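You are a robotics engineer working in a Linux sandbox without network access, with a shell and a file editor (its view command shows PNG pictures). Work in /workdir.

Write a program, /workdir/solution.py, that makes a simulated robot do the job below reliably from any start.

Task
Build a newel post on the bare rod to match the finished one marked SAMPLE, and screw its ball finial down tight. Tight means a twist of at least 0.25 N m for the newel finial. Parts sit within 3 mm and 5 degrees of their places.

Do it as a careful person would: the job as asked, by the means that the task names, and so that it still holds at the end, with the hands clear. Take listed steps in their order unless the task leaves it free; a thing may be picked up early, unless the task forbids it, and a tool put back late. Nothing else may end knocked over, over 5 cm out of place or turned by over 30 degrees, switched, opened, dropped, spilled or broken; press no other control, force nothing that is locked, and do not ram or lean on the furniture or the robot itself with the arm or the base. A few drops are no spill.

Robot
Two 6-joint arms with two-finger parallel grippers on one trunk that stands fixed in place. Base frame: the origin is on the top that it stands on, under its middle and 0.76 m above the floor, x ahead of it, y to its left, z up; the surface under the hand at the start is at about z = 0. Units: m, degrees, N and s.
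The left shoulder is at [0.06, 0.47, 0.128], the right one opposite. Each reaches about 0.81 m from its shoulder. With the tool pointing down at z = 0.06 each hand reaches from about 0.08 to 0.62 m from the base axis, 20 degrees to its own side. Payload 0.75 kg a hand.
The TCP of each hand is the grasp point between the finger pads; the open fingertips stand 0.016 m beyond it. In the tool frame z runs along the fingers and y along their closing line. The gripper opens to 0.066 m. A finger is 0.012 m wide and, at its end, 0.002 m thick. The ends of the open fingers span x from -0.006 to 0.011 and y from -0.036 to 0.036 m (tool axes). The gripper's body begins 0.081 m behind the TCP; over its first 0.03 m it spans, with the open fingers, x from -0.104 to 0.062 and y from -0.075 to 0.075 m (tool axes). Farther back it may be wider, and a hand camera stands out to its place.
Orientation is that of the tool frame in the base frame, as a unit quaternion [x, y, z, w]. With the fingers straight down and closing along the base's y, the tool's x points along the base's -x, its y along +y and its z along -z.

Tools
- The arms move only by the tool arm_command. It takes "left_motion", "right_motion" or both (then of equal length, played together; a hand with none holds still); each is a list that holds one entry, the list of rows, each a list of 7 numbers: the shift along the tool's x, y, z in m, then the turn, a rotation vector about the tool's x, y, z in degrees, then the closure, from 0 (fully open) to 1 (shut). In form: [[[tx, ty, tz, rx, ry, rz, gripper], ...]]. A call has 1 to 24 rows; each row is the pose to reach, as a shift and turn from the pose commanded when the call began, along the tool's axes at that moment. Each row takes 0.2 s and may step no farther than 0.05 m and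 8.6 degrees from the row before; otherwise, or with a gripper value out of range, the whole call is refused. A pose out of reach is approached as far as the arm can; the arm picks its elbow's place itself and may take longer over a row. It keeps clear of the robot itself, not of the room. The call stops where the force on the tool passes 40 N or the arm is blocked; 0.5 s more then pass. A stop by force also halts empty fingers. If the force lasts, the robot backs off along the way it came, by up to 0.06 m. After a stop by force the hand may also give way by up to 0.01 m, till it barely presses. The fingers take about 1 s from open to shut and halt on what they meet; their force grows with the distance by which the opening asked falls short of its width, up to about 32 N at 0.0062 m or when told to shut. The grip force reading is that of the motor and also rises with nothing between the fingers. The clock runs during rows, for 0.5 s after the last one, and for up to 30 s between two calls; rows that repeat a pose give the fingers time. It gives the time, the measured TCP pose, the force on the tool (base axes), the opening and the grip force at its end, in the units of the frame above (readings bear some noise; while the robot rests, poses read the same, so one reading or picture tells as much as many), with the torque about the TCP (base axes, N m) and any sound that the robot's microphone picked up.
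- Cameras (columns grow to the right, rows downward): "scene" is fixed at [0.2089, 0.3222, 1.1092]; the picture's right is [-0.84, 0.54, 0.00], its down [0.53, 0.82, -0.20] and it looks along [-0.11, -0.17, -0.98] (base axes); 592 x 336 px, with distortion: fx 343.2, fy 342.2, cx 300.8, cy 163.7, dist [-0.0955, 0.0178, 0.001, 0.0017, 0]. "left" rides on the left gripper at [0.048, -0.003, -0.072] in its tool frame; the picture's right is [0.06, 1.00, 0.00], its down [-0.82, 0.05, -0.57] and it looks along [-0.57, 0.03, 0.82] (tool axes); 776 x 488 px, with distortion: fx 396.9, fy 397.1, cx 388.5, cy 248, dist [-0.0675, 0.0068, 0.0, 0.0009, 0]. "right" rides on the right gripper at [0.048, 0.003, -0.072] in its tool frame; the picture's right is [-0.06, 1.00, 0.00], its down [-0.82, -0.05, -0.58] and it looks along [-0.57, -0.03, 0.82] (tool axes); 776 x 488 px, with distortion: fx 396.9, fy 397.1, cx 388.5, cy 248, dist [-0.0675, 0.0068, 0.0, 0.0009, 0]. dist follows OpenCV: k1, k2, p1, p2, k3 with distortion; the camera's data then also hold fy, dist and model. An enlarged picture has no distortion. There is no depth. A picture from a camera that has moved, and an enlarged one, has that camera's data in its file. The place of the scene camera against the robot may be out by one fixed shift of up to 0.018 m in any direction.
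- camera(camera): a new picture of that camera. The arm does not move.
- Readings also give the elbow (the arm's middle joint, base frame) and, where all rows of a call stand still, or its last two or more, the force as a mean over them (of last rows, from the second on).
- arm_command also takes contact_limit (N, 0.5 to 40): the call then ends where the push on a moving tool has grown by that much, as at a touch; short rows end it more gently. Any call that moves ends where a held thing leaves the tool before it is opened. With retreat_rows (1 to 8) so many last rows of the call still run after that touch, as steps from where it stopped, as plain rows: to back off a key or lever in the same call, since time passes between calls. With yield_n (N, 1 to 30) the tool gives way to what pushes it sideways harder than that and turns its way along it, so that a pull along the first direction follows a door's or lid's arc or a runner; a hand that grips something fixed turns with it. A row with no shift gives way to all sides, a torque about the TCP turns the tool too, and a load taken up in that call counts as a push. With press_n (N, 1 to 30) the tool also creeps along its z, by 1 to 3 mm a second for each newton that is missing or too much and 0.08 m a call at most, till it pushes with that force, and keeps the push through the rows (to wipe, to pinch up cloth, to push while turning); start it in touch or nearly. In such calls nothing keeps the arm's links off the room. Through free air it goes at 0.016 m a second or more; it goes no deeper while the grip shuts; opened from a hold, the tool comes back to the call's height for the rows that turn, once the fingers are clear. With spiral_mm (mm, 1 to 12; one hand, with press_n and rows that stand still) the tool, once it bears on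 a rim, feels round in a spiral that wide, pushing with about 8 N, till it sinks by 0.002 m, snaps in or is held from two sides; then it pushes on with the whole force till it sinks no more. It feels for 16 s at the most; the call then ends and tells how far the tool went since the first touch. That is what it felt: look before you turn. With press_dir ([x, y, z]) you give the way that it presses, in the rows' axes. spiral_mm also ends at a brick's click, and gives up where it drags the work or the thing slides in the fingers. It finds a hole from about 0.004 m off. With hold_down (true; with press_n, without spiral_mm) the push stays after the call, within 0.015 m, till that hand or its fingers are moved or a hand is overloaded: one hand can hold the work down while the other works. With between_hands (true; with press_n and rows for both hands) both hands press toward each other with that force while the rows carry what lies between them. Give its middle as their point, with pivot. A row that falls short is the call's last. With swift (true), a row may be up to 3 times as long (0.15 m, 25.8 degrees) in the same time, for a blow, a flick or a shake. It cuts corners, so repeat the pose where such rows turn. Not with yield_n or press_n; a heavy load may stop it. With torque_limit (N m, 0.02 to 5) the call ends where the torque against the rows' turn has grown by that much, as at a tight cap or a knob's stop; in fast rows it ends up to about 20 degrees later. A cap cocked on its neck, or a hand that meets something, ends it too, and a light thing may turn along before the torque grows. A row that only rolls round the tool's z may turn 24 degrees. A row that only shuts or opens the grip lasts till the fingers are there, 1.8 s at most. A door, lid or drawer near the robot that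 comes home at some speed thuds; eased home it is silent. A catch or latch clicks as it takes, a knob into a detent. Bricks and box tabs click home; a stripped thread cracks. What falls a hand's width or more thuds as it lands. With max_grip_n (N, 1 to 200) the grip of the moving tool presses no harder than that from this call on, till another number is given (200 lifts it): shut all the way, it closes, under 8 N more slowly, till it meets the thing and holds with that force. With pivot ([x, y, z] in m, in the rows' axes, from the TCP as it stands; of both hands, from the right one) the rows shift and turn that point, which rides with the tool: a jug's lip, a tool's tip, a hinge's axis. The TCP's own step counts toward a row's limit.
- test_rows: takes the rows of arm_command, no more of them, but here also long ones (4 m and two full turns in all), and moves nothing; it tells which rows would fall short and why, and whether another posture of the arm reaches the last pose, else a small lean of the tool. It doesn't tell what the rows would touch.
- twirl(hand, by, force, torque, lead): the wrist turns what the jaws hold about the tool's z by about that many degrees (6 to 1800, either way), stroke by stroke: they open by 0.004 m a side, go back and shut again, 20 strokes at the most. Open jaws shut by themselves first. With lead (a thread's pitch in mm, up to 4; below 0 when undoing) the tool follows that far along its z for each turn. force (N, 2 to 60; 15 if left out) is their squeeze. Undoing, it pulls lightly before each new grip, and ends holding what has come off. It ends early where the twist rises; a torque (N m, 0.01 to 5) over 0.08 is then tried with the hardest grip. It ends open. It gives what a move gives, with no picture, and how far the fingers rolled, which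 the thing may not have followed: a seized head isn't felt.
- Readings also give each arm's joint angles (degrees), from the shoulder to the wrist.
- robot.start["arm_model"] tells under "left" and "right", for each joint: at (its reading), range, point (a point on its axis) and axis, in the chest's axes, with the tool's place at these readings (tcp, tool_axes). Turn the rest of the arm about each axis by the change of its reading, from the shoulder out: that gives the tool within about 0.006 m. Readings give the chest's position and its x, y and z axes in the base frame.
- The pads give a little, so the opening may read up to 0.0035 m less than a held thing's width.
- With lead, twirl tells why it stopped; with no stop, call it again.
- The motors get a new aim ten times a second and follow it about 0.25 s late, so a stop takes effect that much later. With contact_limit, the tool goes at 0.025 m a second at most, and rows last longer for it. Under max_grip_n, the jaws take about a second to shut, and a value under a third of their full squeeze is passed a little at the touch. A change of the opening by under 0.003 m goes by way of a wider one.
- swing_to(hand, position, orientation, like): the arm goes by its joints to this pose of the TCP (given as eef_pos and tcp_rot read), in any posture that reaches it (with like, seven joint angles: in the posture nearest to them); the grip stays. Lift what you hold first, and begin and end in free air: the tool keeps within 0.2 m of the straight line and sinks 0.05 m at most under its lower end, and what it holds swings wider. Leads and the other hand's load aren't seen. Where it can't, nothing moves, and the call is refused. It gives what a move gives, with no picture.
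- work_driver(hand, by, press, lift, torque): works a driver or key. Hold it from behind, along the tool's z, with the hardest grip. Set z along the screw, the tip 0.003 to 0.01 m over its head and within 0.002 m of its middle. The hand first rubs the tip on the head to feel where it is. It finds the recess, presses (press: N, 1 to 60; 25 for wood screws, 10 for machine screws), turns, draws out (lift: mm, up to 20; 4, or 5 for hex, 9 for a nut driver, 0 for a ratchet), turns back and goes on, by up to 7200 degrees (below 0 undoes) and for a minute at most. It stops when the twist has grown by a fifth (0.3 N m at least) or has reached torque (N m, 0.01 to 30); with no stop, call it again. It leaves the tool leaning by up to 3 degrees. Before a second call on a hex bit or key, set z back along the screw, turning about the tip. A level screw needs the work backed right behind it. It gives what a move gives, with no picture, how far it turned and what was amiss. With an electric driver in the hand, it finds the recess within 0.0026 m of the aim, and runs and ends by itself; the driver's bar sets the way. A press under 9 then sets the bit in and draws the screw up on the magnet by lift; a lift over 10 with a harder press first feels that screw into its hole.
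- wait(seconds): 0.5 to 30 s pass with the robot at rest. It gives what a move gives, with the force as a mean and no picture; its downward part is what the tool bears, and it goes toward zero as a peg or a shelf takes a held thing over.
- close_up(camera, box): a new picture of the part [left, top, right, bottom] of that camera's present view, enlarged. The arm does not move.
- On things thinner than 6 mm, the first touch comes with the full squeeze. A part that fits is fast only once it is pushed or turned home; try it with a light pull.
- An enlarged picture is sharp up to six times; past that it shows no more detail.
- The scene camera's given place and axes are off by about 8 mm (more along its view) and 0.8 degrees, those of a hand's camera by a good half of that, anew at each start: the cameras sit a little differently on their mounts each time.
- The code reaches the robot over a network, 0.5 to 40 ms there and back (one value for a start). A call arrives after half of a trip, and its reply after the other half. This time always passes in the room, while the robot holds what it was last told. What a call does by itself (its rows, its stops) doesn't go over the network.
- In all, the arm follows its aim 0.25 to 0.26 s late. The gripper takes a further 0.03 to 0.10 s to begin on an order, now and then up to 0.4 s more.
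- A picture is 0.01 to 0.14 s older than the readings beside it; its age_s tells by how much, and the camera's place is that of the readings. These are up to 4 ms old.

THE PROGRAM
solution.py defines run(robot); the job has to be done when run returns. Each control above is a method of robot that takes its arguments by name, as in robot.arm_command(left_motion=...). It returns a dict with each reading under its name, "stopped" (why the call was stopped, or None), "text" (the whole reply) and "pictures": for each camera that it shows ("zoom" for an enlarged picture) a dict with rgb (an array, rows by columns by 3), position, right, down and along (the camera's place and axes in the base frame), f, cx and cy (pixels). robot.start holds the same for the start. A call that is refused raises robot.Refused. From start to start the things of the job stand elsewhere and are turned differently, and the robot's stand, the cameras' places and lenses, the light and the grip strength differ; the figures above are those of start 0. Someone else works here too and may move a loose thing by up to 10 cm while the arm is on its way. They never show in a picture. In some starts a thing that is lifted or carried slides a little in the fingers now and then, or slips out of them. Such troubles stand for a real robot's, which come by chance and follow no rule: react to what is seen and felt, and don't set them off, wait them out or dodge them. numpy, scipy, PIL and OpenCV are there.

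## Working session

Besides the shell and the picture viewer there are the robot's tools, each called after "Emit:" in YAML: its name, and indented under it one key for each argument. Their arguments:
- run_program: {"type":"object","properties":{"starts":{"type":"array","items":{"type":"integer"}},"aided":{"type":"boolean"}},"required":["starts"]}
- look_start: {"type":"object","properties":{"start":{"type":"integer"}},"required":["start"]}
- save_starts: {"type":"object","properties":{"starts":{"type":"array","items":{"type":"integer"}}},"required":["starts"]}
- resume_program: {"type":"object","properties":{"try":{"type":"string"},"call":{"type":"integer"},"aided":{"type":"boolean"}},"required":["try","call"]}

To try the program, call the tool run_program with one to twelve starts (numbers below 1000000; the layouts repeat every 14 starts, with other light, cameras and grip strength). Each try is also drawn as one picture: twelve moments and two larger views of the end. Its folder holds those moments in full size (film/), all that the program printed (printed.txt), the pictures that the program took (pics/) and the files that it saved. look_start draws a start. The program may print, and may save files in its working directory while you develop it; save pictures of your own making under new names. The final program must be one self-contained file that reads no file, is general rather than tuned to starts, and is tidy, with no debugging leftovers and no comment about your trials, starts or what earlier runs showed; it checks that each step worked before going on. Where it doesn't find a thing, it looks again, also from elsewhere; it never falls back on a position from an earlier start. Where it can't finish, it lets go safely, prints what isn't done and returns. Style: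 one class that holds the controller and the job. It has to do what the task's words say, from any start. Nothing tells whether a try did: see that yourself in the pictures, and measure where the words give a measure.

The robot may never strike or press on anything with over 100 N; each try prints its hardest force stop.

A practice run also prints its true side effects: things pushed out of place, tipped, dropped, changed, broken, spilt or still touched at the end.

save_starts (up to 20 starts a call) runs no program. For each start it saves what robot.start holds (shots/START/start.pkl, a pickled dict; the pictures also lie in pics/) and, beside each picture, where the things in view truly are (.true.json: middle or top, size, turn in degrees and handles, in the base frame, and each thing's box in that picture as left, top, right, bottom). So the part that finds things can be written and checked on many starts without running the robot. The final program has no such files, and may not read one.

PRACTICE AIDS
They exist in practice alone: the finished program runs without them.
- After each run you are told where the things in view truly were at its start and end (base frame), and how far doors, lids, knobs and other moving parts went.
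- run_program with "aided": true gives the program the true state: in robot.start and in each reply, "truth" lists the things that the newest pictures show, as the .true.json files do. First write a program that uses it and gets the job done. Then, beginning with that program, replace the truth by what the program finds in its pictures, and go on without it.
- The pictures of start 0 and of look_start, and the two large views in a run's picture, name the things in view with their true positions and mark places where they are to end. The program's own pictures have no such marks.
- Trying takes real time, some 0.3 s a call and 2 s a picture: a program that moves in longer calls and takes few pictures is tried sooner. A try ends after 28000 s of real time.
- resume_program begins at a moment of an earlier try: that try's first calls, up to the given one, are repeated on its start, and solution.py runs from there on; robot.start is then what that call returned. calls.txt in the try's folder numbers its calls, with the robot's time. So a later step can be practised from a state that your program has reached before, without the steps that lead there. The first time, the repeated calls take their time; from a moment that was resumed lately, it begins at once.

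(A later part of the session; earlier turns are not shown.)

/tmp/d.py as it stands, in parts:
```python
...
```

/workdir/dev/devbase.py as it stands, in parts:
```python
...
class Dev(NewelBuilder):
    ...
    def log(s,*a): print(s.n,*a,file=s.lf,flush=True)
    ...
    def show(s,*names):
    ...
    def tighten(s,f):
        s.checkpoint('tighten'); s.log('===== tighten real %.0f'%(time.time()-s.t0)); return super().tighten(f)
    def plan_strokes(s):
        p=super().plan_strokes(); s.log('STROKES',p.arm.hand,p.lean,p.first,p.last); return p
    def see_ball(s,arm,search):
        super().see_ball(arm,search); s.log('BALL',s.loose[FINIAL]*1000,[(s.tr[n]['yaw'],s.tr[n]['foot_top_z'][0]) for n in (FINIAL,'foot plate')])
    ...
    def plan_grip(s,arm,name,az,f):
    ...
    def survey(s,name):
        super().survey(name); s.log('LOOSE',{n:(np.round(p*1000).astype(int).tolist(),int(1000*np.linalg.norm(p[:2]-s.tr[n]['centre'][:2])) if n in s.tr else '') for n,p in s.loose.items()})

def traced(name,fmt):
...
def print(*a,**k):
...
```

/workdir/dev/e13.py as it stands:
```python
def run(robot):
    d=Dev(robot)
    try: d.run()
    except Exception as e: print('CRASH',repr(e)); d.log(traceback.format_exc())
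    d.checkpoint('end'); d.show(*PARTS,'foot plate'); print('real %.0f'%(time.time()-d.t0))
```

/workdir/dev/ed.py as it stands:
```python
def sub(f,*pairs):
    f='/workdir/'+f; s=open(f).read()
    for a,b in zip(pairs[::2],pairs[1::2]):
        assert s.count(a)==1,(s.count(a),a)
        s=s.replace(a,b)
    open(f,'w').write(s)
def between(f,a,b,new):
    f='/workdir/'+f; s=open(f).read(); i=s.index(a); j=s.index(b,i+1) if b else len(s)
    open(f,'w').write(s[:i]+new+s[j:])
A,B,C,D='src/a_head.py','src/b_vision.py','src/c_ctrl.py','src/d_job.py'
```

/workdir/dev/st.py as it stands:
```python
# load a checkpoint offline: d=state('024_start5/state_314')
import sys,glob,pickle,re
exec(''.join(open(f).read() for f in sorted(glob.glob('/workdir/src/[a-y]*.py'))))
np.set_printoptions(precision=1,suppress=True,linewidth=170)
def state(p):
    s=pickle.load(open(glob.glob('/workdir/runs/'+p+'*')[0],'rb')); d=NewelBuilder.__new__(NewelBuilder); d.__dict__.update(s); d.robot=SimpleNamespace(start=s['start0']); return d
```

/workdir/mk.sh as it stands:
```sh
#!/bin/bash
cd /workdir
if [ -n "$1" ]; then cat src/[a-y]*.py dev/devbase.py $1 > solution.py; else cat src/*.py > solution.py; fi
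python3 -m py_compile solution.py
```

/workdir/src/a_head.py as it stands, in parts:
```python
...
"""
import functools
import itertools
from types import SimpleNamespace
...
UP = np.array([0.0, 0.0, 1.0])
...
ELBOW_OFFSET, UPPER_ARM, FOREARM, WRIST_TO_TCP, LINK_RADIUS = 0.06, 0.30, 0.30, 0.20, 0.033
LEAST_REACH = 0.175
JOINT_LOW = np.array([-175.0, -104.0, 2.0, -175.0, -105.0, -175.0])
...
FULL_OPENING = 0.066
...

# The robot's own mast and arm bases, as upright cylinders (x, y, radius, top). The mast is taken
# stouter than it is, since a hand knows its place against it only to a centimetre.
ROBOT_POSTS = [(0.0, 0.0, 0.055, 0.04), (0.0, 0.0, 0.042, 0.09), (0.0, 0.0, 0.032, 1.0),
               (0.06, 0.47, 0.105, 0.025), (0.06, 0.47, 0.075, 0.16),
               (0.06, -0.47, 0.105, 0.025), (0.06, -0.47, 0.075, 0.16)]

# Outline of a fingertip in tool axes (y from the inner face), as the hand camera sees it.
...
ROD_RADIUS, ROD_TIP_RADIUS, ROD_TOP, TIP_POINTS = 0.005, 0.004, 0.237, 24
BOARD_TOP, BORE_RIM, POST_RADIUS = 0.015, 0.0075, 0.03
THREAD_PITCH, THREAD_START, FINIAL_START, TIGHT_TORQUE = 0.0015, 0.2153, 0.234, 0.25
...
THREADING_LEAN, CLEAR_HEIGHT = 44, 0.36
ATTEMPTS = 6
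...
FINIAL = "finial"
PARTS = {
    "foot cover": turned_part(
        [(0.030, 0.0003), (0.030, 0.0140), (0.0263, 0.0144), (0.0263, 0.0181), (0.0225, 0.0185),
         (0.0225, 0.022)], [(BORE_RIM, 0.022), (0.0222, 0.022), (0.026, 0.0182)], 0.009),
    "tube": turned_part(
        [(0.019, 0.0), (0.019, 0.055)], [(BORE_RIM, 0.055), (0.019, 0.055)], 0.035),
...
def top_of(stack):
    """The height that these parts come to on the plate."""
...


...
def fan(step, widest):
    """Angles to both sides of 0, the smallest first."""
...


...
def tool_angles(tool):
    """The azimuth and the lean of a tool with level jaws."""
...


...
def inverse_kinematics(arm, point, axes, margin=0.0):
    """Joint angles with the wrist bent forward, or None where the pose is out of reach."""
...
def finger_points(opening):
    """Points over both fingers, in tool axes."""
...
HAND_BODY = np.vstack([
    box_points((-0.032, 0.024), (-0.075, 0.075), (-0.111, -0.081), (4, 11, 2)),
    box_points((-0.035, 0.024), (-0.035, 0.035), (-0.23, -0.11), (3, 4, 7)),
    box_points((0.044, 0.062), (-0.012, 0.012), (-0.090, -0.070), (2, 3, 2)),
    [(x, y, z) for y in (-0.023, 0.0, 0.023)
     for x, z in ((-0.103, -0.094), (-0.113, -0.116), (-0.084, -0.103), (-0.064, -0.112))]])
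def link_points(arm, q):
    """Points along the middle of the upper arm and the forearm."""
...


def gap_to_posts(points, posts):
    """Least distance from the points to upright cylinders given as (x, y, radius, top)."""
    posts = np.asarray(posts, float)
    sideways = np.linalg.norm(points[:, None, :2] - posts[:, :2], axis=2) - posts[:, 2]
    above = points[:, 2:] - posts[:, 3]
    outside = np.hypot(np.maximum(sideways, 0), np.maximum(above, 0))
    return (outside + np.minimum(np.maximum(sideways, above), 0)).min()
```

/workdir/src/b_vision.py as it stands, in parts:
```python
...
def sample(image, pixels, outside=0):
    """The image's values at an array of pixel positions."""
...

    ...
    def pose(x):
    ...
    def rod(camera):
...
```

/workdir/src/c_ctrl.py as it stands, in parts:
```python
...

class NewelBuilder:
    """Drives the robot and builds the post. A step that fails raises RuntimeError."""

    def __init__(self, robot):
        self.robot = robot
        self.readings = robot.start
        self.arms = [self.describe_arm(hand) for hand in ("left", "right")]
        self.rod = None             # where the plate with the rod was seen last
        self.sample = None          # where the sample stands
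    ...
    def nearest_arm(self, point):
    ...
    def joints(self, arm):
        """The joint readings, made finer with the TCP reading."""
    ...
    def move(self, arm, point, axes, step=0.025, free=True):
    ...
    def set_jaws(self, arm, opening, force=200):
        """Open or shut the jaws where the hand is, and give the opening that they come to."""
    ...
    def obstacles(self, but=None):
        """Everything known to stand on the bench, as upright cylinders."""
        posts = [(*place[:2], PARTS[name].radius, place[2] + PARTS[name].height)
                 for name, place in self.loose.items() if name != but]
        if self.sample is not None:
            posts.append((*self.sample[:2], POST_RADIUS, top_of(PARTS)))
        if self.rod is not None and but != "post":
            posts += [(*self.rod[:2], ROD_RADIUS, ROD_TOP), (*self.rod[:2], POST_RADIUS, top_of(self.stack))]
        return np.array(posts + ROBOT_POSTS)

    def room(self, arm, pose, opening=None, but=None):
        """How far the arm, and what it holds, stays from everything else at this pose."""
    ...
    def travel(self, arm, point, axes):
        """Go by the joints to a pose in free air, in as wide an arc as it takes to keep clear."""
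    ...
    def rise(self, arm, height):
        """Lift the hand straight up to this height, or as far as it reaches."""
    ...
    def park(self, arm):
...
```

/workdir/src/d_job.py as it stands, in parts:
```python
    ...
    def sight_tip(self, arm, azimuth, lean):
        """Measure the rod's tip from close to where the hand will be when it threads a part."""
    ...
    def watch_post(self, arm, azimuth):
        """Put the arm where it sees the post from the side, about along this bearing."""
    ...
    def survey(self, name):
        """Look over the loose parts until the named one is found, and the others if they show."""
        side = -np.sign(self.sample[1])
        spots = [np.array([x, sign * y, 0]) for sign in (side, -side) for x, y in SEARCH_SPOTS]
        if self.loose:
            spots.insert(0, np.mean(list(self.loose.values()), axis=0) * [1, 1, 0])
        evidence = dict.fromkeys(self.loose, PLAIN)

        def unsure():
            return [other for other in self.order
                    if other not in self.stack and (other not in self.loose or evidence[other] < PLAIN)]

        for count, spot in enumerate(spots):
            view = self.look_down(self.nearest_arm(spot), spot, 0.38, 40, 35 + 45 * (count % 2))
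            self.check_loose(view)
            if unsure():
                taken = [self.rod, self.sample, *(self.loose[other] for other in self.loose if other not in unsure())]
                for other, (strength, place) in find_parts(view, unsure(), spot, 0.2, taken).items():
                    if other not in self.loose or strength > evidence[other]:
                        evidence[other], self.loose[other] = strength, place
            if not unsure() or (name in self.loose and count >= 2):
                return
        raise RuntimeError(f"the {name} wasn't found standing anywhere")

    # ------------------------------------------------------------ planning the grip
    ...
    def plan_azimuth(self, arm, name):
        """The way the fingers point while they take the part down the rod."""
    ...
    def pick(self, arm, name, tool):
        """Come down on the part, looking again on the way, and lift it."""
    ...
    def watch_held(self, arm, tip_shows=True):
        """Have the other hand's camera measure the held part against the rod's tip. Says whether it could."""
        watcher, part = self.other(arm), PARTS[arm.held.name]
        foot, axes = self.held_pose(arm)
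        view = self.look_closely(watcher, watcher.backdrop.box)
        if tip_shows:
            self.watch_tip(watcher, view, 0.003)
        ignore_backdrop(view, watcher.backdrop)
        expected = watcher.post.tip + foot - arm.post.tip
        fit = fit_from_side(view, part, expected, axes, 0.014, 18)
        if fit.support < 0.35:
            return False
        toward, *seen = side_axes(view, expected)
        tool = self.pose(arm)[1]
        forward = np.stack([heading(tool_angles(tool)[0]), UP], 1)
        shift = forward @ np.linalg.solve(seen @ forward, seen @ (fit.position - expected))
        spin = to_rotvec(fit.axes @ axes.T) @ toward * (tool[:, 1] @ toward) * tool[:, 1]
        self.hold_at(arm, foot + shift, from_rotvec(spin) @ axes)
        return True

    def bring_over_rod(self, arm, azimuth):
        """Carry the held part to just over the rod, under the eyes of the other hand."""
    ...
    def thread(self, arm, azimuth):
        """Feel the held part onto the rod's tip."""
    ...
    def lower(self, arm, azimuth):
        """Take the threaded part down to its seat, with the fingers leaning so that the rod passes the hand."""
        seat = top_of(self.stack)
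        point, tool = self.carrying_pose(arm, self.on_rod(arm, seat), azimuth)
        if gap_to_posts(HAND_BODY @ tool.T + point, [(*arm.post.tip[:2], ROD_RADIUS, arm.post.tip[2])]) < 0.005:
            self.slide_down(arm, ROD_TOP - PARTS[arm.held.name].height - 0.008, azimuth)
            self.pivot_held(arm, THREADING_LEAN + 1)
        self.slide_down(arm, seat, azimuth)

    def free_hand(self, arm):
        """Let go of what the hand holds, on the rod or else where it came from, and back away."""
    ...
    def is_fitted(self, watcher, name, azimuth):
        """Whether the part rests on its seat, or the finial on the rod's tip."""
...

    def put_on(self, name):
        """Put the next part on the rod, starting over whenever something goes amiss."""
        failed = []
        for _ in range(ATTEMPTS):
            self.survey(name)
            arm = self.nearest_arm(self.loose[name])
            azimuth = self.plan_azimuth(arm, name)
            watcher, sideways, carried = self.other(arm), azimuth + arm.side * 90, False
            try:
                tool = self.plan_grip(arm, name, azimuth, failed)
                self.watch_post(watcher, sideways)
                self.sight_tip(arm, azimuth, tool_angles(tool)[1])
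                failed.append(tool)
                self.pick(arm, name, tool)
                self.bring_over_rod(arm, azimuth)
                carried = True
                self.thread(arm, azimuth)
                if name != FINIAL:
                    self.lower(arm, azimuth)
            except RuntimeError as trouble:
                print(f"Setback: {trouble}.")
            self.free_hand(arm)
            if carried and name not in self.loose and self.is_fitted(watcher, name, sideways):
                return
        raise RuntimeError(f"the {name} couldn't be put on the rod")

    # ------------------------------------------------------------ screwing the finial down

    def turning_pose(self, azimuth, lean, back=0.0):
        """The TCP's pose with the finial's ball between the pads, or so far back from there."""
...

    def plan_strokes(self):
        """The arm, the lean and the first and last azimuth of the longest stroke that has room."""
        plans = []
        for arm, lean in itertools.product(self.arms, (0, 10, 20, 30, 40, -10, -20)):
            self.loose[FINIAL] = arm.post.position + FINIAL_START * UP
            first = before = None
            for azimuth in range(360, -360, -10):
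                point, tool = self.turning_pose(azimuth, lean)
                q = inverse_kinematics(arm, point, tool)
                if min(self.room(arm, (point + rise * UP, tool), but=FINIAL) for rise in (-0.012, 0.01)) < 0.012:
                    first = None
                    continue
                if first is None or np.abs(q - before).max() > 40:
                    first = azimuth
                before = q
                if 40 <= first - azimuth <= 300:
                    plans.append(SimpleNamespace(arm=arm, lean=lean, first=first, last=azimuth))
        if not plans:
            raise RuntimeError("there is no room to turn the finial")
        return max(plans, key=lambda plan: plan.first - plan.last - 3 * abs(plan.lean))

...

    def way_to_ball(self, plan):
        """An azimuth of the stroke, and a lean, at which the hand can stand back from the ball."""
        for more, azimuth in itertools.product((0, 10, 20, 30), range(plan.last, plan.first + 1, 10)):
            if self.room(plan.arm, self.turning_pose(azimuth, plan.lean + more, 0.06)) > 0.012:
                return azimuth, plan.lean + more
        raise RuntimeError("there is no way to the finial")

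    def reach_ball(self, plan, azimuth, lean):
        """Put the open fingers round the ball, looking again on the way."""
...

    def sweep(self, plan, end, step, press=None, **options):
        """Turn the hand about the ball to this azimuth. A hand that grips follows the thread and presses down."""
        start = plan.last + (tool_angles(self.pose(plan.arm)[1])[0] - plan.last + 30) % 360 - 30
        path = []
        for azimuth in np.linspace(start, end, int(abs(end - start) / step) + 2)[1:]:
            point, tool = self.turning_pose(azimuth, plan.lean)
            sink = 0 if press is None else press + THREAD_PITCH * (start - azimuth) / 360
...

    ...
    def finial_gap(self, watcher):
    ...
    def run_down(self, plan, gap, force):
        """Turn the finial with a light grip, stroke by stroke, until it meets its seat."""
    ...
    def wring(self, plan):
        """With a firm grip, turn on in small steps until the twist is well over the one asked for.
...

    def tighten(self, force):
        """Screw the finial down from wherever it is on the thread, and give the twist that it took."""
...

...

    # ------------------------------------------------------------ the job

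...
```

```bash
cd /workdir && cat > /tmp/d2.py <<'E'
exec(open('/workdir/dev/st.py').read())
def terms(self,arm,pose,but=None):
    q=inverse_kinematics(arm,*pose,margin=3.)
    if q is None: return None
    front=finger_points(.066)
    body, front = (points @ pose[1].T + pose[0] for points in (HAND_BODY, front))
    posts, links = self.obstacles(but), link_points(arm, q)
    other = self.other(arm)
    tcp, tool = self.pose(other)
    neighbour = np.vstack([link_points(other, self.joints(other) + other.offsets), HAND_BODY[::3] @ tool.T + tcp])
    return q,1000*np.array([gap_to_posts(body, posts), gap_to_posts(front, posts), body[:, 2].min() - BOARD_TOP,
                   gap_to_posts(links, posts) - LINK_RADIUS, np.linalg.norm(links[-1] - arm.shoulder) - LEAST_REACH,
                   cdist(np.vstack([body, front, links]), neighbour).min() - LINK_RADIUS]),links*1000
for p in ('024_start5/state_323','024_start3/state_392'):
    d=state(p); arm=d.arms[1]; d.loose[FINIAL]=arm.post.position+FINIAL_START*UP
    for az in (0,-90):
        q,t,l=terms(d,arm,d.turning_pose(az,0),FINIAL); print(q,t)
    print(l); print(d.obstacles()*1000)
E
python3 /tmp/d2.py; cat shots/5/pics/*scene.true.json 2>/dev/null | head -c 1500
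```

```text
[  78.4   25.7   43.9   -0.   110.5 -101.6] [  9.5  34.1 332.2   6.7 406.7  96.4]
[ 78.4  25.7  43.9  -0.  110.5 -11.6] [ 46.6  35.6 332.2   6.7 406.7  78.6]
[[  73.1 -406.3  263.2]
 [  75.7 -393.6  290.2]
 [  78.3 -380.9  317.3]
 [  80.9 -368.1  344.3]
 [  83.5 -355.4  371.3]
 [  86.2 -342.7  398.4]
 [  97.  -289.7  372.4]
 [ 102.7 -262.2  382.9]
 [ 108.4 -234.6  393.4]
 [ 114.  -207.1  403.8]
 [ 119.7 -179.6  414.3]
 [ 125.3 -152.   424.8]
 [ 131.  -124.5  435.3]
 [ 136.6  -97.   445.8]
 [ 142.3  -69.4  456.3]
 [ 148.   -41.9  466.8]
 [ 153.6  -14.4  477.2]]
[[ 153.6  -14.4   23.6  294.8]
 [ 114.8 -336.4   30.   284.3]
 [ 151.7  -10.4    5.   237. ]
 [ 151.7  -10.4   30.   225. ]
 [   0.     0.    55.    40. ]
 [   0.     0.    42.    90. ]
 [   0.     0.    32.  1000. ]
 [  60.   470.   105.    25. ]
 [  60.   470.    75.   160. ]
 [  60.  -470.   105.    25. ]
 [  60.  -470.    75.   160. ]]
[  78.3   16.5   58.6   -0.   104.9 -101.7] [  9.9  34.8 330.6  51.4 380.1  -7.7]
[ 78.3  16.5  58.6  -0.  104.9 -11.7] [ 42.3  34.8 330.6  51.4 380.1 -14. ]
[[  68.8 -428.3  271.9]
 [  70.5 -420.   300.7]
 [  72.2 -411.6  329.4]
 [  73.9 -403.2  358.2]
 [  75.7 -394.9  386.9]
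 [  77.4 -386.5  415.7]
 [  89.1 -330.2  398.6]
 [  95.  -301.8  406.3]
 [ 100.8 -273.4  414. ]
 [ 106.7 -245.   421.7]
 [ 112.6 -216.6  429.4]
 [ 118.5 -188.2  437.1]
 [ 124.4 -159.9  444.8]
 [ 130.2 -131.5  452.5]
 [ 136.1 -103.1  460.2]
 [ 142.   -74.7  467.9]
 [ 147.9  -46.3  475.6]]
[[ 147.9  -46.3   23.6  293.2]
 [ 128.1 -323.    30.   284.3]
 [ 147.9  -46.3    5.   237. ]
 [ 147.9  -46.3   30.   225. ]
 [   0.     0.    55.    40. ]
 [   0.     0.    42.    90. ]
 [   0.     0.    32.  1000. ]
 [  60.   470.   105.    25. ]
 [  60.   470.    75.   160. ]
 [  60.  -470.   105.    25. ]
 [  60.  -470.    75.   160. ]]
{"time_s": 0.0, "things": [{"name": "newel foot plate", "centre": [0.156, -0.011, 0.118], "size": [0.14, 0.14, 0.237], "yaw": -90.0, "tilt": 0, "foot_top_z": [0.0, 0.237], "box": [306, 131, 375, 217]}, {"name": "newel foot cover", "centre": [0.09, 0.125, 0.026], "size": [0.06, 0.06, 0.022], "yaw": -90.0, "tilt": 0, "foot_top_z": [0.015, 0.037], "box": [287, 208, 312, 232]}, {"name": "newel tube", "centre": [0.16, 0.285, 0.043], "size": [0.038, 0.038, 0.055], "yaw": -90.0, "tilt": 0, "foot_top_z": [0.015, 0.07], "box": [218, 200, 238, 224]}, {"name": "newel collar", "centre": [0.03, 0.285, 0.023], "size": [0.051, 0.051, 0.016], "yaw": -90.0, "tilt": 0, "foot_top_z": [0.015, 0.031], "box": [233, 252, 255, 275]}, {"name": "newel urn", "centre": [0.16, 0.2, 0.045], "size": [0.058, 0.058, 0.06], "yaw": -90.0, "tilt": 0, "foot_top_z": [0.015, 0.075], "box": [249, 189, 273, 213]}, {"name": "newel bead", "centre": [0.078, 0.22, 0.038], "size": [0.053, 0.053, 0.046], "yaw": -90.0, "tilt": 0, "foot_top_z": [0.015, 0.061], "box": [253, 222, 275, 245]}, {"name": "newel neck ring", "centre": [0.015, 0.165, 0.023], "size": [0.044, 0.044, 0.016], "yaw": -90.0, "tilt":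 0, "foot_top_z": [0.015, 0.031], "box": [285, 243, 303, 263]}, {"name": "newel finial", "centre": [0.17, 0.115, 0.045], "size": [0.047, 0.046, 0.059], "yaw": -90.0, "tilt": 0, "foot_top_z": [0.015, 0.074], "box": [283, 177, 303, 198]}, {"name": "gear wheel", "centre": [0.512, -0.521, 0.04], "size": [0.236, 0.236, 0.08], "yaw":
```

```bash
cd /workdir && grep -n -B6 -A3 "out of reach" runs/024_start3/dev.log | cut -c1-420 | head -40; grep -B7 -A2 "slipped" runs/024_start3/dev.log | cut -c1-230
```

```text
122-113 pick l t 214.2 p [150.9 305.1 154.5] az -125 lean 44.1 F [1.5, 1.0, 5.8] Mz -0.19 w 54.0 0.0  
123-114 fit_standing [141.6 299.3   9.4] 0.93 col 1.0
124-115 pick l t 216.2 p [148.1 304.1  94.1] az -125 lean 44.1 F [1.8, 1.1, 5.5] Mz -0.18 w 54.0 0.0  
125-116 fit_standing [141.  299.3  10.9] 0.89 col 1.0
126-117 pick l t 218.0 p [148.  304.1  71.1] az -125 lean 44.3 F [1.3, -0.9, 5.8] Mz -0.16 w 54.0 0.0  
127-118 fit_standing [141.2 299.4  11.8] 0.83 col 1.0
128:119 pick l t 219.8 p [148.2 304.2  61.8] az -125 lean 44.2 F [1.4, 0.2, 6.3] Mz -0.18 w 54.0 0.0  left hand out of reach, approached as far as the arm can: row 4 (row 4: the arm would meet the robot's body; short by 0.006 m and 0.0 degrees)
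129:119 PRINT Setback: the left arm was stopped: a pose was out of reach.
130-120 free_hand>set_jaws l t 222.1 p [149.2 302.9  62.3] az -125 lean 44.4 F [-0.1, -1.7, 1.9] Mz -0.29 w 65.5 0.0 {'max_grip_n': 200} 
131-121 free_hand>rise l t 224.9 p [142.7 308.7 269.4] az -125 lean 43.9 F [1.1, -2.1, -5.9] Mz 0.18 w 66.0 0.1  
132-122 survey>survey>travel l t 227.4 p [138.1 214.8 298.4] az -113 lean 40.4 F [-3.2, 6.0, -6.7] Mz -0.19 w 66.0 0.1  
39 fit_standing [ 98.2 128.9  13.1] 0.71 col 1.0
40 pick l t 88.1 p [ 92.  128.9  30.5] az 0 lean 35.1 F [-2.0, -1.9, 6.6] Mz 0.22 w 65.8 0.1  
41 fit_standing [ 97.9 129.2  15.8] 0.64 col 1.0
42 pick>settle l t 89.3 p [ 92.5 130.2  30.9] az 0 lean 35.2 F [1.3, 0.4, -7.7] Mz -0.21 w 65.9 0.0  
43 pick>settle l t 90.1 p [ 91.  128.6  32.4] az -0 lean 34.7 F [-0.2, -0.5, -7.1] Mz 0.11 w 65.9 0.1  
44 pick>set_jaws l t 91.6 p [ 90.6 127.8  33.1] az -0 lean 34.7 F [1.4, 2.4, 0.5] Mz -0.1 w 58.2 32.8 {'max_grip_n': 200} 
46 pick>rise l t 94.4 p [ 89.1 128.1 169.6] az -0 lean 34.6 F [-1.0, -1.2, 5.9] Mz 0.15 w 0.0 25.1  stopped in row 9 (left hand): the held thing left the tool; the commanded pose is now the measured one
46 PRINT Setback: the foot cover slipped out of the fingers.
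47 free_hand>set_jaws l t 97.3 p [ 88.9 127.7 169.1] az -0 lean 34.5 F [0.7, 4.2, -2.4] Mz -0.13 w 65.5 0.0 {'max_grip_n': 200} 
48 free_hand>rise l t 99.2 p [ 88.1 128.8 267.4] az -1 lean 33.5 F [0.7, 0.0, -7.9] Mz -0.19 w 65.5 0.1  
--
137 pick l t 251.6 p [148.3 302.3  70.8] az -145 lean 44.0 F [1.5, 0.0, 6.8] Mz -0.21 w 54.0 0.0  
138 fit_standing [141.2 299.3  11.7] 0.86 col 1.0
139 pick l t 253.5 p [148.4 303.3  51.5] az -145 lean 44.1 F [1.9, -1.2, 7.6] Mz -0.18 w 54.0 0.1  
140 fit_standing [141.4 299.6  12.7] 0.66 col 1.0
141 pick>settle l t 254.7 p [148.  303.7  52.5] az -145 lean 44.3 F [6.8, -4.8, -5.5] Mz 0.2 w 54.0 0.2  
142 pick>set_jaws l t 256.4 p [147.6 304.2  53.2] az -145 lean 44.1 F [3.8, -3.1, -1.2] Mz 0.21 w 36.7 32.4 {'max_grip_n': 200} 
144 pick>rise l t 259.0 p [148.4 305.2 189.3] az -144 lean 43.4 F [1.2, 0.1, 5.4] Mz -0.07 w 0.0 24.5  stopped in row 7 (left hand): the held thing left the tool; the commanded pose is now the measured one
144 PRINT Setback: the tube slipped out of the fingers.
145 free_hand>set_jaws l t 261.5 p [148.4 305.2 189. ] az -144 lean 43.3 F [-0.2, -0.1, 0.2] Mz 0.05 w 66.3 0.0 {'max_grip_n': 200} 
146 free_hand>rise l t 263.1 p [146.1 306.9 271.5] az -144 lean 43.0 F [0.4, -2.1, -6.9] Mz 0.13 w 66.3 0.1  
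```

```bash
cd /workdir && grep "=====" runs/024_start3/dev.log; awk '{print $3}' runs/024_start3/calls.txt | sort | uniq -c | sort -rn | head; head -3 runs/024_start3/calls.txt; sed -n '/===== urn/,/===== bead/p' runs/024_start3/dev.log | cut -c1-150
```

```text
21 ===== foot cover real 83
101 ===== tube real 370
188 ===== collar real 585
234 ===== urn real 700
275 ===== bead real 790
315 ===== neck ring real 886
354 ===== finial real 963
392 ===== tighten real 1051
    486 s
1 1.8 s arm_command
2 4.0 s arm_command
3 8.8 s arm_command
234 ===== urn real 700
235 survey>survey>travel l t 395.7 p [131.8 196.3 304.4] az -115 lean 40.4 F [5.1, -5.1, 6.9] Mz -0.14 w 66.0 0.2  
236 LOOSE {'urn': ([158, 216, 15], 10), 'bead': ([74, 222, 15], 11), 'neck ring': ([21, 158, 15], 11), 'finial': ([181, 134, 15], 10)}
236 PLAN urn rod az -136 grip -105 44 room 15.4
237 watch_post>travel r t 398.9 p [ 293.2 -213.3  226.7] az -46 lean -33.9 F [-1.8, -1.5, 2.1] Mz 0.0 w 66.1 0.1  
238 fit_post [144.9 -42.7  -4.1] tip [146.6 -43.3 232.9] yaw 84.5 0.92 rod 0.85 plate 0.97
239 sight_tip>travel l t 402.1 p [168.4 -21.9 274.1] az -135 lean 43.8 F [-7.8, 14.5, -6.2] Mz 0.12 w 66.0 0.1  
240 fit_post [149.5 -39.3  -0.2] tip [149.6 -39.2 236.8] yaw 85.3 0.90 rod 0.90 plate 0.91
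241 pick>travel l t 405.9 p [157.2 221.2 221.7] az -106 lean 44.3 F [7.2, -5.3, 4.3] Mz -0.23 w 66.0 0.1  
242 pick l t 407.1 p [160.3 223.3 155.2] az -105 lean 43.6 F [-0.4, -1.5, 5.8] Mz -0.22 w 66.0 0.0  
243 fit_standing [156.3 216.6  11.2] 0.98 col 1.0
244 pick l t 409.0 p [159.4 224.1  97.1] az -105 lean 44.0 F [2.3, 0.3, 6.0] Mz -0.22 w 66.0 0.0  
245 fit_standing [156.1 216.7  13.1] 0.88 col 1.0
246 pick l t 410.8 p [158.6 224.   74.4] az -104 lean 44.0 F [2.5, 1.8, 5.6] Mz -0.26 w 66.0 0.1  
247 fit_standing [155.9 216.5  13.8] 0.85 col 1.0
248 pick l t 412.9 p [157.3 224.7  55.7] az -105 lean 44.2 F [1.8, -1.5, 5.5] Mz -0.22 w 66.0 0.0  
249 fit_standing [155.6 216.3  13.7] 0.86 col 1.0
250 pick>settle l t 414.1 p [158.2 222.8  55.7] az -105 lean 44.2 F [-6.0, 7.5, 1.2] Mz -0.13 w 66.0 0.1  
251 MOVED urn [0.147, 0.216, 0.045] -> [0.15, 0.215, 0.045] tilt 0 yaw -80.0
251 pick>set_jaws l t 415.7 p [159.5 222.2  55.7] az -105 lean 44.0 F [-0.8, 3.1, -0.8] Mz -0.14 w 56.5 33.1 {'max_grip_n': 200} 
253 pick>rise l t 418.2 p [158.8 225.  194.4] az -104 lean 44.1 F [-0.2, -1.8, -9.6] Mz 0.19 w 56.5 33.1  
254 fit_tip [-0.3 -0.  -0.1] 0.69
255 bring_over_rod>travel l t 422.6 p [159.4 -34.3 311.2] az -135 lean 43.1 F [-7.6, 16.3, -10.9] Mz 0.11 w 56.5 32.8  
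256 fit_post [145.  -42.   -3.8] tip [146.9 -43.3 233.2] yaw 84.5 0.90 rod 0.81 plate 0.97
257 bring_over_rod l t 423.8 p [156.9 -35.6 297.7] az -136 lean 44.0 F [9.4, -18.9, 7.4] Mz -0.18 w 56.5 32.8  
258 fit_tip [-0.1  0.6  1.5] 0.72
258 fit_from_side [-2.3  3.4  0.5] [-0.1 -0.3  0. ] 0.60 col 1.0
258 WATCH True corr [0.4 0.4 0.5] [ 0.1 -0.1 -0. ] foot-tip [ 2.6 -0.7 19.4] tilt 0.5 true (array([ 2., -1., 19.]), 1)
259 thread l t 426.2 p [155.1 -34.8 286.8] az -136 lean 43.9 F [9.7, -18.1, 6.4] Mz -0.15 w 56.5 33.0  
260 fit_tip [-0.2  0.3  0.2] 0.83
260 fit_from_side [-1.2  0.9 -0.1] [-0.7 -0.3 -0. ] 0.56 col 1.0
260 WATCH True corr [-0.2 -0.2 -0.1] [-0.1  0.1  0. ] foot-tip [ 0.7 -0.2  8.4] tilt 0.4 true (array([0., 0., 8.]), 1)
261 thread>settle l t 428.2 p [155.1 -35.5 280.2] az -136 lean 44.0 F [10.2, -17.6, 5.9] Mz -0.24 w 56.5 32.1  
262 thread>settle l t 428.9 p [153.6 -35.  284.6] az -136 lean 44.0 F [0.7, 3.0, -8.3] Mz 0.14 w 56.5 33.2  
263 thread>settle l t 429.7 p [153.8 -34.8 282.3] az -136 lean 43.9 F [8.5, -17.8, 6.4] Mz -0.21 w 56.5 33.2  
264 thread l t 432.0 p [154.3 -34.4 266.3] az -136 lean 43.7 F [8.3, -16.1, 5.0] Mz -0.18 w 56.5 32.6  
265 fit_from_side [-0.9  0.7  0.1] [-0.5 -0.3 -0. ] 0.61 col 1.0
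265 WATCH True corr [-0.1 -0.1  0.1] [-0.1  0.1 -0. ] foot-tip [  0.3  -0.1 -12. ] tilt 0.4 true (array([  0.,   0., -12.]), 1)
266 lower l t 435.1 p [153.5 -34.4 239.6] az -136 lean 43.9 F [1.3, -3.7, 5.5] Mz -0.21 w 56.5 32.8  
267 lower l t 437.0 p [153.8 -34.6 208.1] az -136 lean 44.0 F [1.5, -1.8, 5.4] Mz -0.22 w 56.5 33.1  
268 lower l t 439.0 p [153.9 -34.7 178.4] az -136 lean 44.0 F [1.1, -1.8, 6.4] Mz -0.25 w 56.5 33.0  
269 lower l t 440.9 p [154.2 -34.6 148.2] az -136 lean 43.9 F [1.7, 0.5, 5.4] Mz -0.25 w 56.5 32.5  
270 free_hand>set_jaws l t 442.9 p [154.4 -34.5 147.8] az -135 lean 43.7 F [-2.0, 1.3, -1.7] Mz 0.19 w 65.9 0.1 {'max_grip_n': 200} 
271 free_hand l t 445.1 p [182.5  -7.1 192.7] az -135 lean 43.9 F [-0.9, 0.5, -7.3] Mz 0.22 w 65.9 0.0  
272 free_hand>rise l t 446.4 p [183.9  -7.8 266.9] az -135 lean 43.7 F [-5.0, 9.0, -6.6] Mz 0.2 w 65.9 0.1  
273 is_fitted>watch_post>travel r t 447.5 p [ 293.4 -211.1  228.4] az -46 lean -34.1 F [0.8, 0.8, -6.3] Mz -0.19 w 66.1 0.0  
274 fit_post [144.6 -42.3  -4. ] tip [146.8 -43.2 232.9] yaw 84.4 0.80 rod 0.55 plate 0.98
275 fit_from_side [ 0.  -0.2 -4. ] [-0.9 -0.5  0. ] 0.73 col 1.0
275 HEIGHT urn 1.0
275 ===== bead real 790
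```

```bash
cd /workdir && cat > /tmp/p1.py <<'E'
exec(open('/workdir/dev/ed.py').read())
sub(A,'''# The robot's own mast and arm bases, as upright cylinders (x, y, radius, top). The mast is taken
# stouter than it is, since a hand knows its place against it only to a centimetre.
ROBOT_POSTS = [(0.0, 0.0, 0.055, 0.04), (0.0, 0.0, 0.042, 0.09), (0.0, 0.0, 0.032, 1.0),
               (0.06, 0.47, 0.105, 0.025), (0.06, 0.47, 0.075, 0.16),
               (0.06, -0.47, 0.105, 0.025), (0.06, -0.47, 0.075, 0.16)]
''','''# The robot's own mast and arm bases, as upright cylinders (x, y, radius, top, rounding of the top).
# The mast is taken stouter than it is, since a hand knows its place against it only to a centimetre.
ROBOT_POSTS = [(0.0, 0.0, 0.055, 0.04, 0.0), (0.0, 0.0, 0.042, 0.09, 0.0), (0.0, 0.0, 0.032, 1.0, 0.0),
               (0.06, 0.47, 0.105, 0.025, 0.0), (0.06, 0.47, 0.075, 0.16, 0.0),
               (0.06, -0.47, 0.105, 0.025, 0.0), (0.06, -0.47, 0.075, 0.16, 0.0)]
''',
'''    """Least distance from the points to upright cylinders given as (x, y, radius, top)."""
    posts = np.asarray(posts, float)
    sideways = np.linalg.norm(points[:, None, :2] - posts[:, :2], axis=2) - posts[:, 2]
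    above = points[:, 2:] - posts[:, 3]
    outside = np.hypot(np.maximum(sideways, 0), np.maximum(above, 0))
    return (outside + np.minimum(np.maximum(sideways, above), 0)).min()
''','''    """Least distance from the points to upright cylinders given as (x, y, radius, top, rounding)."""
    x, y, radius, top, rounding = np.asarray(posts, float).T
    sideways = np.hypot(points[:, :1] - x, points[:, 1:2] - y) - radius + rounding
    above = points[:, 2:] - top + rounding
    outside = np.hypot(np.maximum(sideways, 0), np.maximum(above, 0))
    return (outside + np.minimum(np.maximum(sideways, above), 0) - rounding).min()


def cylinder_round(name, foot):
    """An upright cylinder that takes in a standing part."""
    part = PARTS[name]
    return (*foot[:2], part.radius, foot[2] + part.height, part.radius if name == FINIAL else 0.0)
''','LEAST_REACH = 0.175','LEAST_REACH = 0.188')
between(C,'        posts = [(*place[:2], PARTS[name].radius','        return np.array(posts','''        posts = [cylinder_round(name, place) for name, place in self.loose.items() if name != but]
        if self.sample is not None:
            neck = top_of(PARTS) - PARTS[FINIAL].height
            posts += [(*self.sample[:2], POST_RADIUS, neck, 0.0), cylinder_round(FINIAL, self.sample + neck * UP)]
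        if self.rod is not None and but != "post":
            posts += [(*self.rod[:2], ROD_RADIUS, ROD_TOP, 0.0), (*self.rod[:2], POST_RADIUS, top_of(self.stack), 0.0)]
''')
sub(D,'[(*arm.post.tip[:2], ROD_RADIUS, arm.post.tip[2])]','[(*arm.post.tip[:2], ROD_RADIUS, arm.post.tip[2], 0.0)]')
E
python3 /tmp/p1.py; python3 /tmp/d.py | head -12; cat dev/t_pick.py | head -30; ls shots; grep -h "PLAN" runs/024*/dev.log
```

```text
024_start5/state_323 [0.156, -0.011, 0.118] [array([151.7, -10.4,   2.2]), array([153.6, -14.4,   1.5])] [ 114.8 -336.4    0. ] [array([ 0. ,  0.3,  0. , -0.3,  1.7, -2.9]), array([-0. ,  0.4,  0.4, -1.5,  1.1,  0.6])]
l   0   x   x   x   x   x   x   x   x   x   x   x   x   x   x   x   x   x   x   x   x   x   x   x   x
l  10   x   x   x   x   x   x   x   x   x   x   x   x  -9  -9  12  24  24   x  24  24  24  24  24  -9
l  20   x   x   x   x   x   x   x   x   x   x   x   x  -9  -9   7  19  21   x  24  24  24  24  24  -9
l -10  -9  23  23  23  23  23  23  23  23  23  23  -9   x   x   x   x   x   x   x   x   x   x   x   x
l -20  16  14  14  23  23  23  23  23  23  23  23  -9   x   x   x   x   x   x   x   x   x   x   x   x
r   0  14  14  14  14  14  14  14   x  14  14  14  12   9   7  14  14  14  14  14  14  14  14  14  14
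r  10   4  14  23  23  24  24  23   x  23  23  23   0  -9  -9   5  -9   x   x   x   x   x   x   x  -9
r  20  -5  15  23  23  23  23  23   x  23  20  23  -1  -9  -9  -9   x   x   x   x   x   x   x   x   x
r -10  22  15   5  -9   x   x   x   x   x   x   x  -9   4  14  23  23  23  23  23  23  23  22  22  22
r -20  18  16  -9   x   x   x   x   x   x   x   x   x  -5  15  22  22  22  22  22  22  22  22  22  13
024_start3/state_392 [0.139, -0.039, 0.118] [array([149.6, -39.3,  -0.4]), array([147.9, -46.3,  -0.1])] [ 128.1 -323.     0. ] [array([ 0. ,  0.1, -0.1,  0.1, -2.3,  1. ]), array([-0. , -0.1,  0.1, -2.3, -0.6,  0.1])]
exec(open('/workdir/dev/ld.py').read())
import re,os,collections
from multiprocessing import Pool
cv2.setNumThreads(1)
def one(f):
    v=lv(f); rng=np.random.default_rng(1); p=v.tool[0]+v.tool[1]@PINCH
    name=min((n for n in PARTS if n in v.truth and v.truth[n]['centre'][2]<.07),key=lambda n:np.linalg.norm(np.array(v.truth[n]['centre'][:2])-p[:2]))
    z=v.truth[name]['foot_top_z'][0]; R=[]
    p=fit_part(v,PARTS[name],np.array([*p[:2],z]),.02,.006).position
    for k in range(3):
        g=np.array([*p[:2],z])+rng.uniform(-1,1,3)*[.003,.003,.003]
        fit=fit_part(v,PARTS[name],g,.006,.008); R.append([*fit.position*1000,fit.support])
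    R=np.array(R); return f,name,np.ptp(R[:,:3],axis=0).max(),R[:,3].min(),np.median(R[:,2])-z*1000,v.position[2]-z
if __name__=='__main__':
    C=[f for pat in sys.argv[1:] for f in sorted(glob.glob('/workdir/runs/%s/view_*_pick.pkl'%pat))]
    res=Pool(2).map(one,C); G=collections.defaultdict(list)
    for r in res: G[r[1]].append(r[2:])
    for n,g in G.items():
        g=np.array(g); print('%-11s n %d spread>1: %d  sup mean %.2f min %.2f  dz %.1f sd %.1f'%(n,len(g),(g[:,0]>1).sum(),g[:,1].mean(),g[:,1].min(),g[:,2].mean(),g[:,2].std()))
    print(*['%s %s %.1f %.2f;'%(r[0][14:-9],r[1],r[2],r[3]) for r in res if r[2]>1.5 or r[3]<.6][:14])
0
1
10
11
12
13
2
3
4
5
6
7
8
9
27 PLAN foot cover rod az -135 grip 0 35 room 14.1
55 PLAN foot cover rod az -135 grip 20 30 room 18.9
107 PLAN tube rod az -136 grip -125 44 room 14.1
127 PLAN tube rod az -135 grip -145 44 room 25.8
148 PLAN tube rod az -135 grip -160 44 room 21.1
190 PLAN collar rod az -136 grip 35 40 room 14.3
236 PLAN urn rod az -136 grip -105 44 room 15.4
277 PLAN bead rod az -136 grip -135 44 room 20.0
317 PLAN neck ring rod az -136 grip -130 40 room 22.3
356 PLAN finial rod az -136 grip -105 44 room 36.5
25 PLAN foot cover rod az -159 grip -5 40 room 15.0
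72 PLAN tube rod az -134 grip -120 44 room 16.6
114 PLAN collar rod az -134 grip 25 40 room 14.1
159 PLAN urn rod az -134 grip -105 44 room 19.0
205 PLAN bead rod az -134 grip -135 44 room 20.9
244 PLAN neck ring rod az -134 grip -135 40 room 22.3
281 PLAN finial rod az -134 grip -110 44 room 36.5
```

```bash
cd /workdir && cat > /tmp/p2.py <<'E'
exec(open('/workdir/dev/ed.py').read())
between(D,'    def put_on(self, name):','    # ------------------------------------------------------------ screwing','''    def take_to_rod(self, name, failed):
        """Make one attempt to put the part on the rod. Says whether it is there."""
        for arm in self.arms:
            if arm.held:
                self.free_hand(arm)
        if not self.survey(name):
            watcher = self.nearest_arm(self.sample)
            return self.is_fitted(watcher, name, watcher.side * 50)
        arm = self.nearest_arm(self.loose[name])
        azimuth = self.plan_azimuth(arm, name)
        watcher, sideways, carried = self.other(arm), azimuth + arm.side * 90, False
        tool = self.plan_grip(arm, name, azimuth, failed)
        self.watch_post(watcher, sideways)
        self.sight_tip(arm, azimuth, tool_angles(tool)[1])
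        with noting_setback():
            self.pick(arm, name, tool)
            self.bring_over_rod(arm, azimuth)
            carried = True
            self.thread(arm, azimuth)
            if name != FINIAL:
                self.lower(arm, azimuth)
        self.free_hand(arm)
        if name in self.loose:
            failed.append(tool)
            return False
        return carried and self.is_fitted(watcher, name, sideways)

    def put_on(self, name):
        """Put the next part on the rod, starting over whenever something goes amiss."""
        failed = []
        for _ in range(ATTEMPTS):
            with noting_setback():
                if self.take_to_rod(name, failed):
                    return
        raise RuntimeError(f"the {name} couldn't be put on the rod")

''')
sub(D,'''"""Look over the loose parts until the named one is found, and the others if they show."""''','''"""Look over the loose parts for the named one, and for the others too. Says whether it was found."""''',
'''                return
        raise RuntimeError(f"the {name} wasn't found standing anywhere")''','''                return True
        print(f"The {name} isn't to be seen on the bench.")
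        return False''')
between(D,'    def plan_strokes(self):','    def see_ball(','''    def longest_stroke(self, arm, lean):
        """The first and the last azimuth of the longest turn about the ball that has room."""
        strokes, first, before = [(0, 0)], None, None
        for azimuth in range(360, -360, -10):
            point, tool = self.turning_pose(azimuth, lean)
            q = inverse_kinematics(arm, point, tool)
            if min(self.room(arm, (point + rise * UP, tool), but=FINIAL) for rise in (-0.012, 0.01)) < 0.012:
                first = None
                continue
            if first is None or np.abs(q - before).max() > 40:
                first = azimuth
            before = q
            if first - azimuth <= 300:
                strokes.append((first, azimuth))
        return max(strokes, key=lambda stroke: stroke[0] - stroke[1])

    def plan_strokes(self, failed):
        """The arm, the lean and the stroke for turning the finial, with a way for the hand to come and go."""
        plans = []
        for arm, lean in itertools.product(self.arms, fan(10, 40)):
            self.loose[FINIAL] = arm.post.position + FINIAL_START * UP
            first, last = self.longest_stroke(arm, lean)
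            ways = ((azimuth, lean + more) for more in fan(10, 30) for azimuth in range(last, first + 1, 10))
            way_in = next((way for way in ways if self.room(arm, self.turning_pose(*way, 0.06)) > 0.012), None)
            if first - last >= 40 and way_in:
                plans.append(SimpleNamespace(arm=arm, lean=lean, first=first, last=last, way_in=way_in))
        if not plans:
            raise RuntimeError("there is no room to turn the finial")
        return max(plans, key=lambda plan: plan.first - plan.last - 3 * abs(plan.lean)
                   - 80 * failed.count((plan.arm.hand, plan.lean)))

''')
between(D,'    def way_to_ball(','    def sweep(','''    def reach_ball(self, plan):
        """Put the open fingers round the ball, looking again on the way."""
        azimuth, lean = plan.way_in
        self.travel(plan.arm, *self.turning_pose(azimuth, lean, 0.06))
        for search, back in ((0.02, 0.03), (0.006, 0.012), (0.004, 0.0)):
            self.see_ball(plan.arm, search)
            self.move(plan.arm, *self.turning_pose(azimuth, lean if back > 0.02 else plan.lean, back), 0.008)

    def leave_ball(self, plan):
        self.set_jaws(plan.arm, FULL_OPENING)
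        self.sweep(plan, plan.way_in[0], 24)
        self.move(plan.arm, *self.turning_pose(*plan.way_in, 0.06), 0.008)

''')
between(D,'    def tighten(self, force):','    # ------------------------------------------------------------ the job','''    def tighten(self, failed):
        """Screw the finial down from wherever it is on the thread, and give the twist that it took."""
        self.loose[FINIAL] = self.rod + FINIAL_START * UP
        for arm in sorted(self.arms, key=lambda arm: np.linalg.norm(self.pose(arm)[0] - self.loose[FINIAL])):
            self.watch_post(arm, arm.side * 50)
        plan, force = self.plan_strokes(failed), 8 + 4 * len(failed)
        failed.append((plan.arm.hand, plan.lean))
        watcher = self.other(plan.arm)
        gap = self.finial_gap(watcher)
        self.loose[FINIAL] = plan.arm.post.position + (top_of(self.stack) + gap) * UP
        self.reach_ball(plan)
        try:
            self.run_down(plan, gap, force)
            twist = self.wring(plan)
        finally:
            self.leave_ball(plan)
        self.park(plan.arm)
        if self.finial_gap(watcher) > 0.0015:
            raise RuntimeError("the finial is tight on the thread but not down on its seat")
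        return twist

    def fit_finial(self):
        """Put the finial on and screw it down, starting over whenever something goes amiss."""
        self.put_on(FINIAL)
        failed = []
        for _ in range(ATTEMPTS):
            with noting_setback():
                return self.tighten(failed)
            with noting_setback():
                watcher, nearer = sorted(self.arms, key=lambda arm: -np.linalg.norm(self.pose(arm)[0] - self.rod))
                self.rise(nearer, CLEAR_HEIGHT)
                if not self.is_fitted(watcher, FINIAL, watcher.side * 50):
                    del self.loose[FINIAL]
                    self.put_on(FINIAL)
        raise RuntimeError("the finial couldn't be screwed down tight")

''')
sub(A,'import functools\n','import contextlib\nimport functools\n')
sub(C,'''class NewelBuilder:''','''@contextlib.contextmanager
def noting_setback():
    """Report a step that failed, and go on after it."""
    try:
        yield
    except RuntimeError as trouble:
        print(f"Setback: {trouble}.")


class NewelBuilder:''')
sub('dev/devbase.py','''def plan_strokes(s):
        p=super().plan_strokes(); s.log('STROKES',p.arm.hand,p.lean,p.first,p.last); return p''','''def plan_strokes(s,f):
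        p=super().plan_strokes(f); s.log('STROKES',p.arm.hand,p.lean,p.first,p.last,p.way_in); return p''',
'super().survey(name); s.log(','r=super().survey(name); s.log(',"for n,p in s.loose.items()})\n","for n,p in s.loose.items()}); return r\n")
E
python3 /tmp/p2.py; cat > /tmp/d3.py <<'E'
exec(open('/workdir/dev/st.py').read())
import time
d=state('024_start5/state_323')
for xy in ((.152,-.01),(.132,-.03),(.079,-.037),(.09,-.06),(.2,-.08),(.24,-.03),(.14,-.12)):
    for a in d.arms: a.post.position=np.array([*xy,0])
    d.rod=np.array([*xy,0]); t=time.time()
    try:
        p=d.plan_strokes([]); print(xy,p.arm.hand,p.lean,p.first,p.last,p.way_in,'%.1f s'%(time.time()-t))
    except RuntimeError as e: print(xy,e)
E
python3 /tmp/d3.py
```

```text
(0.152, -0.01) right -10 340 170 (210, -10) 1.7 s
(0.132, -0.03) right 0 310 90 (180, -10) 1.4 s
(0.079, -0.037) right 20 200 100 (100, 20) 1.3 s
(0.09, -0.06) right 0 190 100 (100, 0) 1.1 s
(0.2, -0.08) right 0 60 -240 (-240, 0) 1.2 s
(0.24, -0.03) right -10 320 180 (210, -10) 1.0 s
(0.14, -0.12) right 0 60 -240 (-240, 0) 1.1 s
```

```bash
cd /workdir && ./mk.sh dev/e13.py && cp solution.py dev/sol_025.py
```

```text
(no output)
```

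Emit:
run_program:
  starts: [0,5]
  aided: true

```text
start 0: the program ran to its end; ended at 627 s after 412 calls; force stops 0; side effects: none; picture: runs/025_start0/film.png
truly, at the start (base frame, m): newel foot plate middle [0.146, -0.022, 0.118], turned -89.0 degrees; newel foot cover middle [0.087, 0.12, 0.026], turned -90.0 degrees; newel tube middle [0.156, 0.28, 0.043], turned -90.0 degrees; newel collar middle [0.026, 0.279, 0.023], turned -90.0 degrees; newel urn middle [0.157, 0.195, 0.045], turned -90.0 degrees; newel bead middle [0.074, 0.214, 0.038], turned -90.0 degrees; newel neck ring middle [0.012, 0.159, 0.023], turned -90.0 degrees; newel finial middle [0.167, 0.11, 0.045], turned -90.0 degrees; gear wheel middle [0.512, -0.521, 0.04], turned -90.0 degrees; cement flake middle [0.394, -0.38, 0.002], turned 29.0 degrees; cement flake middle [0.458, -0.39, 0.002], turned 71.0 degrees; cement flake middle [0.448, -0.354, 0.002], turned 48.0 degrees; cement flake middle [0.482, -0.376, 0.002], turned -57.0 degrees; cement flake middle [0.487, -0.335, 0.002], turned 35.0 degrees; wire end middle [0.461, -0.314, 0.001], turned -47.0 degrees; cement flake middle [0.426, -0.3, 0.002], turned 13.0 degrees
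truly, at the end (base frame, m): 
The post is built, and its finial is screwed down with 0.39 N m.
real 928

start 5: the program ran to its end; ended at 861 s after 506 calls; force stops 0; side effects: newel neck on the floor; picture: runs/025_start5/film.png
truly, at the start (base frame, m): newel foot plate middle [0.156, -0.011, 0.118], turned -90.0 degrees; newel foot cover middle [0.09, 0.125, 0.026], turned -90.0 degrees; newel tube middle [0.16, 0.285, 0.043], turned -90.0 degrees; newel collar middle [0.03, 0.285, 0.023], turned -90.0 degrees; newel urn middle [0.16, 0.2, 0.045], turned -90.0 degrees; newel bead middle [0.078, 0.22, 0.038], turned -90.0 degrees; newel neck ring middle [0.015, 0.165, 0.023], turned -90.0 degrees; newel finial middle [0.17, 0.115, 0.045], turned -90.0 degrees; gear wheel middle [0.512, -0.521, 0.04], turned -90.0 degrees; cement flake middle [0.394, -0.38, 0.002], turned 29.0 degrees; cement flake middle [0.458, -0.39, 0.002], turned 71.0 degrees; cement flake middle [0.448, -0.354, 0.002], turned 48.0 degrees; cement flake middle [0.482, -0.376, 0.002], turned -57.0 degrees; wire end middle [0.461, -0.314, 0.001], turned -47.0 degrees; cement flake middle [0.426, -0.3, 0.002], turned 13.0 degrees; rusty plate middle [0.296, -0.332, 0.002], turned -90.0 degrees
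truly, at the end (base frame, m): 
The neck ring isn't to be seen on the bench.
The neck ring isn't to be seen on the bench.
The neck ring isn't to be seen on the bench.
The neck ring isn't to be seen on the bench.
The neck ring isn't to be seen on the bench.
Giving up: the neck ring couldn't be put on the rod. Not done: neck ring, finial.
real 1115
```

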